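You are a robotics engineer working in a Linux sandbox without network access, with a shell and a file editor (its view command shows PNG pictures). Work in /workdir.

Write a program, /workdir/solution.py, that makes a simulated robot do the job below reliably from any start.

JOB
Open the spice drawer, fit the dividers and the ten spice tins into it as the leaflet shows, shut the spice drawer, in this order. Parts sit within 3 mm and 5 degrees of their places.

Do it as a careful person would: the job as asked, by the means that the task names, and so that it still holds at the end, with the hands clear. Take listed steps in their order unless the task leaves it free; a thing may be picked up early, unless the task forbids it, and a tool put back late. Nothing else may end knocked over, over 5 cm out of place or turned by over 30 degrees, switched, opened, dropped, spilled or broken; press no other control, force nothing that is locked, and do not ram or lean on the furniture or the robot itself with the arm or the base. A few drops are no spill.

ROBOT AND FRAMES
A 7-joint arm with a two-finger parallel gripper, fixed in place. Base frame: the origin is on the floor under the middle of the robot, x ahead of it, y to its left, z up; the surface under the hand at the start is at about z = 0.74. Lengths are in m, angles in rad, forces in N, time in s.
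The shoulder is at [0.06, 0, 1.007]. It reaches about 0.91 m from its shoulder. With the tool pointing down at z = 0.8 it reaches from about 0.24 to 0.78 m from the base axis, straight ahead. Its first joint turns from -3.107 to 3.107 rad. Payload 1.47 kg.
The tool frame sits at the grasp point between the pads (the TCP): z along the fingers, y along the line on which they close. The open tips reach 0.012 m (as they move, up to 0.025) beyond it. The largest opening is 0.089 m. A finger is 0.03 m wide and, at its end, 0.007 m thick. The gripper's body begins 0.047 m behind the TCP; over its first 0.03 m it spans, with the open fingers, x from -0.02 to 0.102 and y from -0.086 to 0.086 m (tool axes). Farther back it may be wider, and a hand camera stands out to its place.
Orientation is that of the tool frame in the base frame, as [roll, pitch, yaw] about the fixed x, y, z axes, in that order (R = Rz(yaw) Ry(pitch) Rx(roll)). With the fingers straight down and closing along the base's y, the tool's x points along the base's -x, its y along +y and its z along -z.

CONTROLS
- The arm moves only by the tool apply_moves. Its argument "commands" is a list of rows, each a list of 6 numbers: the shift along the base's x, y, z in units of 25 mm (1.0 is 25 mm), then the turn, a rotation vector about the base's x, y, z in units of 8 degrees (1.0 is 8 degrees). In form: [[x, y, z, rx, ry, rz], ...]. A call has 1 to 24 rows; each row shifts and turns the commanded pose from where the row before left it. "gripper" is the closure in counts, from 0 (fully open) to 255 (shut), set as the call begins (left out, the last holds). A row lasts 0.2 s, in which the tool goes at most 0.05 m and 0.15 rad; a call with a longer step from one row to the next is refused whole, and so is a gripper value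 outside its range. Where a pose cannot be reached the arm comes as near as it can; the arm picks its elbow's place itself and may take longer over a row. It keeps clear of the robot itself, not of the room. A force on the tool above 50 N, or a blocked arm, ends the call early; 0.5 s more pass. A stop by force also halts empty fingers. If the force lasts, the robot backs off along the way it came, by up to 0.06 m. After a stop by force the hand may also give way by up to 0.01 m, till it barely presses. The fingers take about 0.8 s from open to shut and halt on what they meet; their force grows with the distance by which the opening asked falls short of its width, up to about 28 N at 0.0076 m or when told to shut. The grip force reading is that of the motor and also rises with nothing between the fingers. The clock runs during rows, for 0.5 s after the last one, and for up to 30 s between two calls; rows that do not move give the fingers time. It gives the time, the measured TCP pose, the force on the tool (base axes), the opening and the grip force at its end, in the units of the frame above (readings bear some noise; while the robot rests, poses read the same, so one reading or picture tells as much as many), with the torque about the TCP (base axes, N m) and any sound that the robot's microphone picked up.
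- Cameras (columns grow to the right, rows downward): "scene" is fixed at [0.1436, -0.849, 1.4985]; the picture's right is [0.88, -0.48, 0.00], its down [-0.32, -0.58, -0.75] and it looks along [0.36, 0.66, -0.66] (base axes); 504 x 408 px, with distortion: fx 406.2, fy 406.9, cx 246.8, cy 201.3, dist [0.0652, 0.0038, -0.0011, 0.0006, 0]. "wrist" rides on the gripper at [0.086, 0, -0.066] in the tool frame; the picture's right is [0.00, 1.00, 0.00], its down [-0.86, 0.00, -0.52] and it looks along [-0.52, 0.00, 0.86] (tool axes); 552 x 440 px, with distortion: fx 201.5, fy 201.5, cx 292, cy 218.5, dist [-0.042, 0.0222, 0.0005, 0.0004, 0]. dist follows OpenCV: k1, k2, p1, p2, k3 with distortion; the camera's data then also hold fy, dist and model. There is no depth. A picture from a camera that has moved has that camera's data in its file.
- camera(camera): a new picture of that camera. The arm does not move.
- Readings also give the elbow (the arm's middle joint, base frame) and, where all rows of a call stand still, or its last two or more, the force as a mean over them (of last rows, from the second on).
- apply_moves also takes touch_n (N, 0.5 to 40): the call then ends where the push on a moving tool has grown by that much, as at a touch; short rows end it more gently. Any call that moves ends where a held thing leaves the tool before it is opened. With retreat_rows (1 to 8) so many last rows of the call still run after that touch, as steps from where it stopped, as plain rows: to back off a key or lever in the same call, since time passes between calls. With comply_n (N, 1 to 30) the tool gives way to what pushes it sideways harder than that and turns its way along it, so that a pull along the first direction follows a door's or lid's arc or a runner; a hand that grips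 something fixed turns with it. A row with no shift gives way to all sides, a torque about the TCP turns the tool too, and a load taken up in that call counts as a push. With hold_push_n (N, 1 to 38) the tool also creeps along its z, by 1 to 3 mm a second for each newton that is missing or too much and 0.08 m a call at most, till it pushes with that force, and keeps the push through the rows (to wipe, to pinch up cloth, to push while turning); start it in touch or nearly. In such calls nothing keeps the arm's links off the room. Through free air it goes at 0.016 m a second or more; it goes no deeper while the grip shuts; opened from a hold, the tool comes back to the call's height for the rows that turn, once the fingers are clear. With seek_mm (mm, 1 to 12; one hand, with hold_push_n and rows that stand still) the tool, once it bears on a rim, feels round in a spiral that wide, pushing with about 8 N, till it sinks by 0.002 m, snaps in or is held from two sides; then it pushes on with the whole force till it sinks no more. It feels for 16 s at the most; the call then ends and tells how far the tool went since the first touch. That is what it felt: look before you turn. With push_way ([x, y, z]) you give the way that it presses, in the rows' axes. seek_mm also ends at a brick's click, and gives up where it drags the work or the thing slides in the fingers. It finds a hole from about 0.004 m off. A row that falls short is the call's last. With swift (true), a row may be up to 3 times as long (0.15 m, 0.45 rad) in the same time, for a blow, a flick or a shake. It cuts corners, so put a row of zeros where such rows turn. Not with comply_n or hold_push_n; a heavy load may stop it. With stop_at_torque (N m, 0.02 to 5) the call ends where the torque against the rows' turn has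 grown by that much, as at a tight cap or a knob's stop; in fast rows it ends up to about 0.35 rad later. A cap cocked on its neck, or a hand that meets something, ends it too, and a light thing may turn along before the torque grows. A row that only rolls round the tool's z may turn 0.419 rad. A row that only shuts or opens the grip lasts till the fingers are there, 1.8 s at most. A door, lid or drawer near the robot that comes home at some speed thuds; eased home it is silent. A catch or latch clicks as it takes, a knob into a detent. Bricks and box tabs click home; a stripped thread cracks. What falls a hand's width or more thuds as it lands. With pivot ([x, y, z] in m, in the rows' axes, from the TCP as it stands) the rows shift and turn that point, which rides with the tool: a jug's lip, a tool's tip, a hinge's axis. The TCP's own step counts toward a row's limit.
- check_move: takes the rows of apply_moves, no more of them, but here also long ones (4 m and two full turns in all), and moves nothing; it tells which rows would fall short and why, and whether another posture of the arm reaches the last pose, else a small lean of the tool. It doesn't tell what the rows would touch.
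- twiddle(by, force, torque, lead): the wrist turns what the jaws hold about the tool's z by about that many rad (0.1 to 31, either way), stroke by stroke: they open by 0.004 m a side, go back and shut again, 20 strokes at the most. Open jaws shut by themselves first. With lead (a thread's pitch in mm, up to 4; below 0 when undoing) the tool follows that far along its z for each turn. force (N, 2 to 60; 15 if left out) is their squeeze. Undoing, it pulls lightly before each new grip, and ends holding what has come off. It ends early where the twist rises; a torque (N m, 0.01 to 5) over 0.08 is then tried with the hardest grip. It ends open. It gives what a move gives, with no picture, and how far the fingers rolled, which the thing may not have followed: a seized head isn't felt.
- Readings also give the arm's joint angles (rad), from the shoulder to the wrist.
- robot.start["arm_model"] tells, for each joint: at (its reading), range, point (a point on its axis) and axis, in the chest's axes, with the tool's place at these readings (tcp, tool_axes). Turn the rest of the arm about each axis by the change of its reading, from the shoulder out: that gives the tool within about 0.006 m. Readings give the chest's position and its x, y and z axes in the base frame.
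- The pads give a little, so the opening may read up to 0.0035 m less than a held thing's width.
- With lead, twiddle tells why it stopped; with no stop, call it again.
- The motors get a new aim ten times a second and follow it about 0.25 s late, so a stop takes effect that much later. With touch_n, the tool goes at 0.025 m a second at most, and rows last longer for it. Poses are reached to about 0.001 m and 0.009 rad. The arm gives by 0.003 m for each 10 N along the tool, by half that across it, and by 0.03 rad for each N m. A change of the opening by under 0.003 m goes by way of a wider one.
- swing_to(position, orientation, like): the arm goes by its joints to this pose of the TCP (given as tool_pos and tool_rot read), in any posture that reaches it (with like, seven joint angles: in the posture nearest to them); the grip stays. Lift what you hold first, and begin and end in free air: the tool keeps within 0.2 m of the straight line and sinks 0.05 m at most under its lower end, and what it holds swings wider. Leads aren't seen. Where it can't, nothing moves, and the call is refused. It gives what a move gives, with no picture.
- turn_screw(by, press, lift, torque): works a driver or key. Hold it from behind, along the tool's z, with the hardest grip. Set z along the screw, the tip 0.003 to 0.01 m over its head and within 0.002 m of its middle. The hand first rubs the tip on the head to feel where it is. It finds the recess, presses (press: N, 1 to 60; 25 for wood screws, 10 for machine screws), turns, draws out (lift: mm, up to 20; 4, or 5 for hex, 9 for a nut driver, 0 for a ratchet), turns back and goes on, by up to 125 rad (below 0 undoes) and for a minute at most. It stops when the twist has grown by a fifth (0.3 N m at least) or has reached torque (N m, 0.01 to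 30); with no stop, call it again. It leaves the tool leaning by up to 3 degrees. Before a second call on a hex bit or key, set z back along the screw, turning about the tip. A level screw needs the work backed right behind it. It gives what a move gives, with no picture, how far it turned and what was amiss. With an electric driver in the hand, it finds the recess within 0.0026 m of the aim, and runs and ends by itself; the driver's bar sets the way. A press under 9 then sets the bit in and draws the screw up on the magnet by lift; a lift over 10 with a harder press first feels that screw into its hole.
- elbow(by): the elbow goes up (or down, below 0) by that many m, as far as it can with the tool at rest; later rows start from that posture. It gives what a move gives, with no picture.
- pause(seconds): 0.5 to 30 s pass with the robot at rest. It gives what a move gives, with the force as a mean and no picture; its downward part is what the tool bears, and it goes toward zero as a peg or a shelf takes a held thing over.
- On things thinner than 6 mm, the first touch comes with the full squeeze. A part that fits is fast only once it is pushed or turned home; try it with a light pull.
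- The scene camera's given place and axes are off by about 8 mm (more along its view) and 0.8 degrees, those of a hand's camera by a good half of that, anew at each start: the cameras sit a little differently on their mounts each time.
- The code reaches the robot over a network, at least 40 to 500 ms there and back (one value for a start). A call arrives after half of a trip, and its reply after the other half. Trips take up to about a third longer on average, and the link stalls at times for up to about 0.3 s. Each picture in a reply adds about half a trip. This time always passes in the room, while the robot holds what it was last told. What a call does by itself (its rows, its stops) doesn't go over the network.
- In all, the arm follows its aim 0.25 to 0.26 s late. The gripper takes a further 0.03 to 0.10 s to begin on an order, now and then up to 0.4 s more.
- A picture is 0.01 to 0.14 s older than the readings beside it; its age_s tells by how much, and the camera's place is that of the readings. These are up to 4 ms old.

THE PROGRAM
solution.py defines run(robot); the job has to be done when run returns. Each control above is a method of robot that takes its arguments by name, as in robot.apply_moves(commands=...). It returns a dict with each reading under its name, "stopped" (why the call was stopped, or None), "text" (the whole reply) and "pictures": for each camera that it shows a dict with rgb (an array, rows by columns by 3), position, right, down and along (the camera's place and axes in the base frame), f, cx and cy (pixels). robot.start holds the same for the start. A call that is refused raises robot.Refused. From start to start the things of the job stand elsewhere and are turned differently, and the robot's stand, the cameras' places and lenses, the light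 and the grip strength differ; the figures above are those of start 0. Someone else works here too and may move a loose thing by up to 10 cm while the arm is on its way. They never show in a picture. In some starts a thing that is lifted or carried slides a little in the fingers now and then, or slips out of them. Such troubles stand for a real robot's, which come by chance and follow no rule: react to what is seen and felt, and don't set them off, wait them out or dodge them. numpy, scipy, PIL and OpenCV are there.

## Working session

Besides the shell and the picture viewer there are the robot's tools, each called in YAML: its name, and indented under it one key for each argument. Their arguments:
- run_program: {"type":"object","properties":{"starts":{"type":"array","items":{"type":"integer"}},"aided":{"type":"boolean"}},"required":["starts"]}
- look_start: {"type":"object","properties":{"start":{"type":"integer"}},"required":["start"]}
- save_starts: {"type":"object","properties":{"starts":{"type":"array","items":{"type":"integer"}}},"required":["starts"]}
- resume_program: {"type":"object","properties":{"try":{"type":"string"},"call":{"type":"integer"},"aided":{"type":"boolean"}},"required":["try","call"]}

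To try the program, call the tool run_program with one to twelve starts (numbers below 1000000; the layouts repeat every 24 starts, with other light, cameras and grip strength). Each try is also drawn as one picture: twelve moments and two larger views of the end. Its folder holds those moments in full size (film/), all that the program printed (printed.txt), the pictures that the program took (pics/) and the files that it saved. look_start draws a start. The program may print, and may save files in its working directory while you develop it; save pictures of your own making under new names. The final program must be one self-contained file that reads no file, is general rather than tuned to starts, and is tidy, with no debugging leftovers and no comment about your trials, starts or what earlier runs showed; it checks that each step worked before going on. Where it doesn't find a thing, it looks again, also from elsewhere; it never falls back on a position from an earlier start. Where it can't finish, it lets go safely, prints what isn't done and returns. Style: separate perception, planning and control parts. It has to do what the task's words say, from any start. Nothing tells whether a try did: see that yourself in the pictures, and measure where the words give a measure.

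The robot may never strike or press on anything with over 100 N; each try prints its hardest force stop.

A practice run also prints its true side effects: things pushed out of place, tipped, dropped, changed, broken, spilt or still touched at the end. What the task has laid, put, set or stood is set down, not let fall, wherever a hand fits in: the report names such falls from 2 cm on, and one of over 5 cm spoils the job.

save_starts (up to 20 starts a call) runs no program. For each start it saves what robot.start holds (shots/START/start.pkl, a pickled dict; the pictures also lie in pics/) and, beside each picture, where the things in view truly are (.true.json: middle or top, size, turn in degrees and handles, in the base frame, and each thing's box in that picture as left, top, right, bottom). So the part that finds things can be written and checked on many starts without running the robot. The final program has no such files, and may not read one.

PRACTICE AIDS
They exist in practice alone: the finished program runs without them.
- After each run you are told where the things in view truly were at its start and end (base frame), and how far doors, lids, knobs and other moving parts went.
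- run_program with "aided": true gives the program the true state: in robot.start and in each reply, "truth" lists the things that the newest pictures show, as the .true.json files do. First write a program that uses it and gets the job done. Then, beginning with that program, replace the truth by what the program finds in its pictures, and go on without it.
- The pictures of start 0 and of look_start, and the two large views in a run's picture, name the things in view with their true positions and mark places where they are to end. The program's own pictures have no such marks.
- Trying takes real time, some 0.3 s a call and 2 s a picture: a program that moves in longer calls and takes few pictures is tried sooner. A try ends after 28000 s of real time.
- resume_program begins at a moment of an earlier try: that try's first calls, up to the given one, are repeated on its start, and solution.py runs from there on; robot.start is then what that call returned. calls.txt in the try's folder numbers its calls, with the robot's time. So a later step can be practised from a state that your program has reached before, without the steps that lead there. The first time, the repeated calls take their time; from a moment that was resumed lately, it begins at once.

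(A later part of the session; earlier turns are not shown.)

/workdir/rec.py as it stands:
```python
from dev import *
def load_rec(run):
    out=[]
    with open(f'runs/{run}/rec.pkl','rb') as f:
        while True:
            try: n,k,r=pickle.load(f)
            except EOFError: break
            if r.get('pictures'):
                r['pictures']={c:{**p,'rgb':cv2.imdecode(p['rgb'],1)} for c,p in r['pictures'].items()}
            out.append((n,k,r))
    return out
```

run_program:
  starts: [183,184,185,186,187,188,189,190,191,192,193,194]

```text
start 183: the program ran to its end; ended at 831 s after 448 calls; force stops 0; side effects: none; picture: runs/025_start183/film.png
truly, at the start (base frame, m): spice drawer middle [0.648, -0.02, 0.781], slid to 0.0 (shut 0.0, open 0.175); long divider middle [0.502, 0.395, 0.768], turned -13.0 degrees; short divider middle [0.493, 0.354, 0.768], turned -13.0 degrees; short divider middle [0.483, 0.313, 0.768], turned -13.0 degrees; short divider middle [0.473, 0.272, 0.768], turned -13.0 degrees; short divider middle [0.464, 0.231, 0.768], turned -13.0 degrees; paprika tin middle [0.459, -0.353, 0.77], turned -104.0 degrees; basil tin middle [0.497, -0.004, 0.77], turned -7.0 degrees; salt tin middle [0.506, -0.182, 0.77], turned 117.0 degrees; sumac tin middle [0.387, -0.065, 0.77], turned 84.0 degrees; curry tin middle [0.728, -0.266, 0.77], turned 169.0 degrees; poppy seed tin middle [0.572, -0.287, 0.77], turned -72.0 degrees; turmeric tin middle [0.651, -0.361, 0.77], turned -51.0 degrees; pepper tin middle [0.582, -0.555, 0.77], turned 128.0 degrees; mint tin middle [0.545, -0.418, 0.77], turned -76.0 degrees; cinnamon tin middle [0.364, -0.219, 0.77], turned -155.0 degrees
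truly, at the end (base frame, m): spice drawer middle [0.648, -0.02, 0.781], slid to -0.0 (shut 0.0, open 0.175); divider rack middle [0.483, 0.311, 0.75], turned -103.0 degrees; leaflet middle [0.799, 0.408, 0.873], turned -89.0 degrees
truly, parts that move: spice drawer slides from 0 (shut) to 175 (open) mm: 0 at the start, 0 to 175 on the way, -0 at the end
Done: look over the table
Done: clear the drawer's way
Done: open the drawer
Done: fit the dividers
Done: fit the tins
Done: shut the drawer
Done: put the rack back

start 184: the program ran to its end; ended at 1090 s after 507 calls; force stops 0; side effects: none; picture: runs/025_start184/film.png
truly, at the start (base frame, m): spice drawer middle [0.698, 0.03, 0.781], slid to 0.0 (shut 0.0, open 0.175); long divider middle [0.542, 0.444, 0.768], turned 7.0 degrees; short divider middle [0.547, 0.402, 0.768], turned 7.0 degrees; short divider middle [0.552, 0.36, 0.768], turned 7.0 degrees; short divider middle [0.557, 0.319, 0.768], turned 7.0 degrees; short divider middle [0.562, 0.277, 0.768], turned 7.0 degrees; paprika tin middle [0.569, -0.06, 0.77], turned 93.0 degrees; basil tin middle [0.567, -0.31, 0.77], turned -159.0 degrees; salt tin middle [0.471, -0.078, 0.77], turned 113.0 degrees; sumac tin middle [0.62, -0.438, 0.77], turned -51.0 degrees; curry tin middle [0.411, 0.006, 0.77], turned 88.0 degrees; poppy seed tin middle [0.417, -0.159, 0.77], turned -162.0 degrees; turmeric tin middle [0.475, -0.37, 0.77], turned -55.0 degrees; pepper tin middle [0.648, -0.296, 0.77], turned -16.0 degrees; mint tin middle [0.829, -0.389, 0.77], turned -127.0 degrees; cinnamon tin middle [0.388, -0.347, 0.77], turned -63.0 degrees
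truly, at the end (base frame, m): spice drawer middle [0.698, 0.03, 0.781], slid to -0.0 (shut 0.0, open 0.175); divider rack middle [0.552, 0.36, 0.75], turned -83.0 degrees; leaflet middle [0.821, 0.454, 0.873], turned -87.0 degrees
truly, parts that move: spice drawer slides from 0 (shut) to 175 (open) mm: 0 at the start, 0 to 175 on the way, -0 at the end
Done: look over the table
Done: clear the drawer's way
Done: open the drawer
Done: fit the dividers
Done: fit the tins
Done: shut the drawer
Done: put the rack back

start 185: the program ran to its end; ended at 768 s after 398 calls; force stops 0; side effects: none; picture: runs/025_start185/film.png
truly, at the start (base frame, m): spice drawer middle [0.698, -0.02, 0.781], slid to 0.0 (shut 0.0, open 0.175); long divider middle [0.561, 0.383, 0.768], turned 17.0 degrees; short divider middle [0.574, 0.343, 0.768], turned 17.0 degrees; short divider middle [0.586, 0.303, 0.768], turned 17.0 degrees; short divider middle [0.599, 0.263, 0.768], turned 17.0 degrees; short divider middle [0.611, 0.223, 0.768], turned 17.0 degrees; paprika tin middle [0.486, -0.374, 0.77], turned 29.0 degrees; basil tin middle [0.417, -0.085, 0.77], turned -63.0 degrees; salt tin middle [0.858, -0.304, 0.77], turned 149.0 degrees; sumac tin middle [0.553, 0.048, 0.77], turned -123.0 degrees; curry tin middle [0.604, -0.236, 0.77], turned -48.0 degrees; poppy seed tin middle [0.539, -0.064, 0.77], turned -65.0 degrees; turmeric tin middle [0.418, -0.58, 0.77], turned -101.0 degrees; pepper tin middle [0.597, -0.407, 0.77], turned 123.0 degrees; mint tin middle [0.525, -0.509, 0.77], turned 90.0 degrees; cinnamon tin middle [0.467, -0.214, 0.77], turned -100.0 degrees
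truly, at the end (base frame, m): spice drawer middle [0.698, -0.02, 0.781], slid to -0.0 (shut 0.0, open 0.175); divider rack middle [0.586, 0.304, 0.75], turned -73.0 degrees; leaflet middle [0.832, 0.416, 0.873], turned -89.0 degrees
truly, parts that move: spice drawer slides from 0 (shut) to 175 (open) mm: 0 at the start, 0 to 175 on the way, -0 at the end
Done: look over the table
Done: clear the drawer's way
Done: open the drawer
Done: fit the dividers
Done: fit the tins
Done: shut the drawer
Done: put the rack back

start 186: the program ran to its end; ended at 735 s after 392 calls; force stops 0; side effects: none; picture: runs/025_start186/film.png
truly, at the start (base frame, m): spice drawer middle [0.648, -0.02, 0.781], slid to 0.0 (shut 0.0, open 0.175); long divider middle [0.497, 0.351, 0.768], turned -9.0 degrees; short divider middle [0.49, 0.31, 0.768], turned -9.0 degrees; short divider middle [0.483, 0.268, 0.768], turned -9.0 degrees; short divider middle [0.477, 0.227, 0.768], turned -9.0 degrees; short divider middle [0.47, 0.185, 0.768], turned -9.0 degrees; paprika tin middle [0.351, -0.461, 0.77], turned 4.0 degrees; basil tin middle [0.501, -0.213, 0.77], turned -101.0 degrees; salt tin middle [0.409, 0.095, 0.77], turned -123.0 degrees; sumac tin middle [0.37, -0.264, 0.77], turned -151.0 degrees; curry tin middle [0.483, 0.017, 0.77], turned -179.0 degrees; poppy seed tin middle [0.711, -0.339, 0.77], turned 150.0 degrees; turmeric tin middle [0.617, -0.505, 0.77], turned 151.0 degrees; pepper tin middle [0.463, -0.511, 0.77], turned 4.0 degrees; mint tin middle [0.511, -0.411, 0.77], turned -163.0 degrees; cinnamon tin middle [0.607, -0.393, 0.77], turned 34.0 degrees
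truly, at the end (base frame, m): spice drawer middle [0.648, -0.02, 0.781], slid to 0.0 (shut 0.0, open 0.175); divider rack middle [0.481, 0.267, 0.75], turned -99.0 degrees; leaflet middle [0.804, 0.415, 0.873], turned -87.0 degrees
truly, parts that move: spice drawer slides from 0 (shut) to 175 (open) mm: 0 at the start, 0 to 175 on the way, 0 at the end
Done: look over the table
Done: clear the drawer's way
Done: open the drawer
Done: fit the dividers
Done: fit the tins
Done: shut the drawer
Done: put the rack back

start 187: the program ran to its end; ended at 759 s after 392 calls; force stops 0; side effects: none; picture: runs/025_start187/film.png
truly, at the start (base frame, m): spice drawer middle [0.472, 0.515, 0.781], slid to 0.0 (shut 0.0, open 0.175); long divider middle [0.097, 0.634, 0.768], turned 20.0 degrees; short divider middle [0.112, 0.595, 0.768], turned 20.0 degrees; short divider middle [0.126, 0.555, 0.768], turned 20.0 degrees; short divider middle [0.14, 0.516, 0.768], turned 20.0 degrees; short divider middle [0.155, 0.476, 0.768], turned 20.0 degrees; paprika tin middle [0.473, 0.27, 0.77], turned 56.0 degrees; basil tin middle [0.583, -0.025, 0.77], turned -74.0 degrees; salt tin middle [0.798, 0.267, 0.77], turned -132.0 degrees; sumac tin middle [0.543, 0.21, 0.77], turned 24.0 degrees; curry tin middle [0.397, 0.154, 0.77], turned 63.0 degrees; poppy seed tin middle [0.7, 0.3, 0.77], turned 68.0 degrees; turmeric tin middle [0.7, -0.005, 0.77], turned -87.0 degrees; pepper tin middle [0.697, 0.165, 0.77], turned 39.0 degrees; mint tin middle [0.656, 0.074, 0.77], turned -160.0 degrees; cinnamon tin middle [0.596, 0.137, 0.77], turned 86.0 degrees
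truly, at the end (base frame, m): spice drawer middle [0.472, 0.515, 0.781], slid to 0.0 (shut 0.0, open 0.175); divider rack middle [0.126, 0.551, 0.75], turned -70.0 degrees
truly, parts that move: spice drawer slides from 0 (shut) to 175 (open) mm: 0 at the start, 0 to 175 on the way, 0 at the end
Done: look over the table
Done: clear the drawer's way
Done: open the drawer
Done: fit the dividers
Done: fit the tins
Done: shut the drawer
Done: put the rack back

start 188: the program ran to its end; ended at 762 s after 438 calls; force stops 0; side effects: none; picture: runs/025_start188/film.png
truly, at the start (base frame, m): spice drawer middle [0.648, 0.03, 0.781], slid to 0.0 (shut 0.0, open 0.175); long divider middle [0.501, 0.353, 0.768], turned 4.0 degrees; short divider middle [0.504, 0.311, 0.768], turned 4.0 degrees; short divider middle [0.507, 0.27, 0.768], turned 4.0 degrees; short divider middle [0.51, 0.228, 0.768], turned 4.0 degrees; short divider middle [0.513, 0.186, 0.768], turned 4.0 degrees; paprika tin middle [0.534, -0.4, 0.77], turned 83.0 degrees; basil tin middle [0.45, -0.078, 0.77], turned -138.0 degrees; salt tin middle [0.353, -0.206, 0.77], turned -38.0 degrees; sumac tin middle [0.556, -0.249, 0.77], turned 40.0 degrees; curry tin middle [0.525, -0.52, 0.77], turned -147.0 degrees; poppy seed tin middle [0.396, -0.43, 0.77], turned -10.0 degrees; turmeric tin middle [0.446, -0.264, 0.77], turned 68.0 degrees; pepper tin middle [0.362, -0.01, 0.77], turned -67.0 degrees; mint tin middle [0.791, -0.283, 0.77], turned 178.0 degrees; cinnamon tin middle [0.565, -0.159, 0.77], turned 123.0 degrees
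truly, at the end (base frame, m): spice drawer middle [0.648, 0.03, 0.781], slid to 0.0 (shut 0.0, open 0.175); divider rack middle [0.505, 0.269, 0.75], turned -86.0 degrees; leaflet middle [0.841, 0.462, 0.873], turned -90.0 degrees
truly, parts that move: spice drawer slides from 0 (shut) to 175 (open) mm: 0 at the start, 0 to 175 on the way, 0 at the end
Done: look over the table
Done: clear the drawer's way
Done: open the drawer
Done: fit the dividers
Done: fit the tins
Done: shut the drawer
Done: put the rack back

start 189: the program ran to its end; ended at 1056 s after 481 calls; force stops 0; side effects: none; picture: runs/025_start189/film.png
truly, at the start (base frame, m): spice drawer middle [0.648, 0.08, 0.781], slid to 0.0 (shut 0.0, open 0.175); long divider middle [0.527, 0.465, 0.768], turned -25.0 degrees; short divider middle [0.51, 0.427, 0.768], turned -25.0 degrees; short divider middle [0.492, 0.389, 0.768], turned -25.0 degrees; short divider middle [0.474, 0.351, 0.768], turned -25.0 degrees; short divider middle [0.457, 0.313, 0.768], turned -25.0 degrees; paprika tin middle [0.461, -0.048, 0.77], turned 161.0 degrees; basil tin middle [0.462, 0.035, 0.77], turned 172.0 degrees; salt tin middle [0.424, -0.15, 0.77], turned 45.0 degrees; sumac tin middle [0.442, -0.233, 0.77], turned -104.0 degrees; curry tin middle [0.585, -0.429, 0.77], turned 59.0 degrees; poppy seed tin middle [0.504, -0.148, 0.77], turned 44.0 degrees; turmeric tin middle [0.37, -0.335, 0.77], turned -141.0 degrees; pepper tin middle [0.403, -0.444, 0.77], turned 35.0 degrees; mint tin middle [0.536, -0.298, 0.77], turned 48.0 degrees; cinnamon tin middle [0.608, -0.186, 0.77], turned 56.0 degrees
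truly, at the end (base frame, m): spice drawer middle [0.648, 0.08, 0.781], slid to 0.0 (shut 0.0, open 0.175); divider rack middle [0.492, 0.389, 0.75], turned -115.0 degrees; leaflet middle [0.83, 0.506, 0.873], turned -83.0 degrees
truly, parts that move: spice drawer slides from 0 (shut) to 175 (open) mm: 0 at the start, 0 to 175 on the way, 0 at the end
Done: look over the table
Done: clear the drawer's way
Done: open the drawer
Done: fit the dividers
Done: fit the tins
Done: shut the drawer
Done: put the rack back

start 190: the program ran to its end; ended at 804 s after 430 calls; force stops 0; side effects: none; picture: runs/025_start190/film.png
truly, at the start (base frame, m): spice drawer middle [0.648, 0.08, 0.781], slid to 0.0 (shut 0.0, open 0.175); long divider middle [0.484, 0.528, 0.768], turned -4.0 degrees; short divider middle [0.482, 0.486, 0.768], turned -4.0 degrees; short divider middle [0.479, 0.444, 0.768], turned -4.0 degrees; short divider middle [0.476, 0.402, 0.768], turned -4.0 degrees; short divider middle [0.474, 0.36, 0.768], turned -4.0 degrees; paprika tin middle [0.542, -0.45, 0.77], turned 34.0 degrees; basil tin middle [0.682, -0.206, 0.77], turned 97.0 degrees; salt tin middle [0.409, -0.353, 0.77], turned 158.0 degrees; sumac tin middle [0.519, -0.151, 0.77], turned 132.0 degrees; curry tin middle [0.38, -0.052, 0.77], turned 116.0 degrees; poppy seed tin middle [0.541, -0.227, 0.77], turned 105.0 degrees; turmeric tin middle [0.321, -0.308, 0.77], turned 62.0 degrees; pepper tin middle [0.43, -0.261, 0.77], turned 68.0 degrees; mint tin middle [0.545, -0.33, 0.77], turned -120.0 degrees; cinnamon tin middle [0.393, -0.456, 0.77], turned -66.0 degrees
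truly, at the end (base frame, m): spice drawer middle [0.648, 0.08, 0.781], slid to 0.0 (shut 0.0, open 0.175); divider rack middle [0.479, 0.443, 0.75], turned -94.0 degrees; leaflet middle [0.818, 0.505, 0.873], turned -95.0 degrees
truly, parts that move: spice drawer slides from 0 (shut) to 175 (open) mm: 0 at the start, 0 to 175 on the way, 0 at the end
Done: look over the table
Done: clear the drawer's way
Done: open the drawer
Done: fit the dividers
Done: fit the tins
Done: shut the drawer
Done: put the rack back

start 191: the program ran to its end; ended at 901 s after 494 calls; force stops 0; side effects: none; picture: runs/025_start191/film.png
truly, at the start (base frame, m): spice drawer middle [0.648, -0.07, 0.781], slid to 0.0 (shut 0.0, open 0.175); long divider middle [0.49, 0.321, 0.768], turned 4.0 degrees; short divider middle [0.493, 0.279, 0.768], turned 4.0 degrees; short divider middle [0.496, 0.238, 0.768], turned 4.0 degrees; short divider middle [0.499, 0.196, 0.768], turned 4.0 degrees; short divider middle [0.502, 0.154, 0.768], turned 4.0 degrees; paprika tin middle [0.559, -0.273, 0.77], turned 176.0 degrees; basil tin middle [0.395, -0.016, 0.77], turned 88.0 degrees; salt tin middle [0.575, -0.433, 0.77], turned -26.0 degrees; sumac tin middle [0.339, -0.466, 0.77], turned -165.0 degrees; curry tin middle [0.402, -0.548, 0.77], turned -132.0 degrees; poppy seed tin middle [0.428, -0.171, 0.77], turned -37.0 degrees; turmeric tin middle [0.577, -0.349, 0.77], turned 52.0 degrees; pepper tin middle [0.361, -0.347, 0.77], turned -12.0 degrees; mint tin middle [0.746, -0.442, 0.77], turned -86.0 degrees; cinnamon tin middle [0.454, -0.335, 0.77], turned -112.0 degrees
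truly, at the end (base frame, m): spice drawer middle [0.648, -0.07, 0.781], slid to 0.0 (shut 0.0, open 0.175); divider rack middle [0.496, 0.237, 0.75], turned -86.0 degrees; leaflet middle [0.804, 0.365, 0.873], turned -88.0 degrees
truly, parts that move: spice drawer slides from 0 (shut) to 175 (open) mm: 0 at the start, 0 to 175 on the way, 0 at the end
Done: look over the table
Done: clear the drawer's way
Done: open the drawer
Done: fit the dividers
Done: fit the tins
Done: shut the drawer
Done: put the rack back

start 192: the program ran to its end; ended at 819 s after 445 calls; force stops 0; side effects: none; picture: runs/025_start192/film.png
truly, at the start (base frame, m): spice drawer middle [0.698, -0.07, 0.781], slid to 0.0 (shut 0.0, open 0.175); long divider middle [0.519, 0.369, 0.768], turned -26.0 degrees; short divider middle [0.501, 0.331, 0.768], turned -26.0 degrees; short divider middle [0.483, 0.293, 0.768], turned -26.0 degrees; short divider middle [0.465, 0.255, 0.768], turned -26.0 degrees; short divider middle [0.447, 0.217, 0.768], turned -26.0 degrees; paprika tin middle [0.439, -0.053, 0.77], turned 43.0 degrees; basil tin middle [0.497, -0.48, 0.77], turned -6.0 degrees; salt tin middle [0.568, -0.375, 0.77], turned -175.0 degrees; sumac tin middle [0.816, -0.407, 0.77], turned -45.0 degrees; curry tin middle [0.472, -0.166, 0.77], turned 40.0 degrees; poppy seed tin middle [0.444, -0.343, 0.77], turned -164.0 degrees; turmeric tin middle [0.663, -0.535, 0.77], turned 93.0 degrees; pepper tin middle [0.447, -0.267, 0.77], turned -113.0 degrees; mint tin middle [0.411, -0.54, 0.77], turned -148.0 degrees; cinnamon tin middle [0.672, -0.372, 0.77], turned 156.0 degrees
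truly, at the end (base frame, m): spice drawer middle [0.698, -0.07, 0.781], slid to -0.0 (shut 0.0, open 0.175); divider rack middle [0.483, 0.293, 0.75], turned -115.0 degrees; leaflet middle [0.857, 0.365, 0.873], turned -88.0 degrees
truly, parts that move: spice drawer slides from 0 (shut) to 175 (open) mm: 0 at the start, 0 to 175 on the way, -0 at the end
Done: look over the table
Done: clear the drawer's way
Done: open the drawer
Done: fit the dividers
Done: fit the tins
Done: shut the drawer
Done: put the rack back

start 193: the program ran to its end; ended at 825 s after 450 calls; force stops 0; side effects: none; picture: runs/025_start193/film.png
truly, at the start (base frame, m): spice drawer middle [0.648, 0.08, 0.781], slid to 0.0 (shut 0.0, open 0.175); long divider middle [0.524, 0.501, 0.768], turned -18.0 degrees; short divider middle [0.511, 0.461, 0.768], turned -18.0 degrees; short divider middle [0.498, 0.421, 0.768], turned -18.0 degrees; short divider middle [0.485, 0.381, 0.768], turned -18.0 degrees; short divider middle [0.471, 0.341, 0.768], turned -18.0 degrees; paprika tin middle [0.515, -0.228, 0.77], turned -178.0 degrees; basil tin middle [0.472, 0.077, 0.77], turned 153.0 degrees; salt tin middle [0.361, 0.098, 0.77], turned -64.0 degrees; sumac tin middle [0.413, -0.127, 0.77], turned -69.0 degrees; curry tin middle [0.704, -0.225, 0.77], turned -109.0 degrees; poppy seed tin middle [0.385, -0.394, 0.77], turned -156.0 degrees; turmeric tin middle [0.55, -0.092, 0.77], turned 10.0 degrees; pepper tin middle [0.386, -0.284, 0.77], turned -55.0 degrees; mint tin middle [0.531, -0.364, 0.77], turned -148.0 degrees; cinnamon tin middle [0.366, 0.005, 0.77], turned -52.0 degrees
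truly, at the end (base frame, m): spice drawer middle [0.648, 0.08, 0.781], slid to -0.0 (shut 0.0, open 0.175); divider rack middle [0.498, 0.42, 0.75], turned -108.0 degrees; leaflet middle [0.861, 0.509, 0.873], turned -90.0 degrees
truly, parts that move: spice drawer slides from 0 (shut) to 175 (open) mm: 0 at the start, 0 to 175 on the way, -0 at the end
Done: look over the table
Done: clear the drawer's way
Done: open the drawer
Done: fit the dividers
Done: fit the tins
Done: shut the drawer
Done: put the rack back

start 194: the program ran to its end; ended at 1067 s after 590 calls; force stops 0; side effects: none; picture: runs/025_start194/film.png
truly, at the start (base frame, m): spice drawer middle [0.698, 0.03, 0.781], slid to 0.0 (shut 0.0, open 0.175); long divider middle [0.549, 0.418, 0.768], turned 20.0 degrees; short divider middle [0.563, 0.378, 0.768], turned 20.0 degrees; short divider middle [0.578, 0.339, 0.768], turned 20.0 degrees; short divider middle [0.592, 0.3, 0.768], turned 20.0 degrees; short divider middle [0.607, 0.26, 0.768], turned 20.0 degrees; paprika tin middle [0.575, -0.072, 0.77], turned 61.0 degrees; basil tin middle [0.538, -0.384, 0.77], turned -70.0 degrees; salt tin middle [0.4, -0.015, 0.77], turned -95.0 degrees; sumac tin middle [0.458, -0.37, 0.77], turned -67.0 degrees; curry tin middle [0.505, -0.157, 0.77], turned -125.0 degrees; poppy seed tin middle [0.762, -0.211, 0.77], turned 111.0 degrees; turmeric tin middle [0.413, -0.152, 0.77], turned -44.0 degrees; pepper tin middle [0.609, -0.162, 0.77], turned 21.0 degrees; mint tin middle [0.501, -0.474, 0.77], turned -141.0 degrees; cinnamon tin middle [0.571, 0.086, 0.77], turned 172.0 degrees
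truly, at the end (base frame, m): spice drawer middle [0.698, 0.03, 0.781], slid to 0.0 (shut 0.0, open 0.175); divider rack middle [0.577, 0.338, 0.75], turned -70.0 degrees; leaflet middle [0.861, 0.46, 0.873], turned -89.0 degrees
truly, parts that move: spice drawer slides from 0 (shut) to 175 (open) mm: 0 at the start, 0 to 175 on the way, 0 at the end
Done: look over the table
Done: clear the drawer's way
Done: open the drawer
Done: fit the dividers
Done: fit the tins
Done: shut the drawer
Done: put the rack back
```

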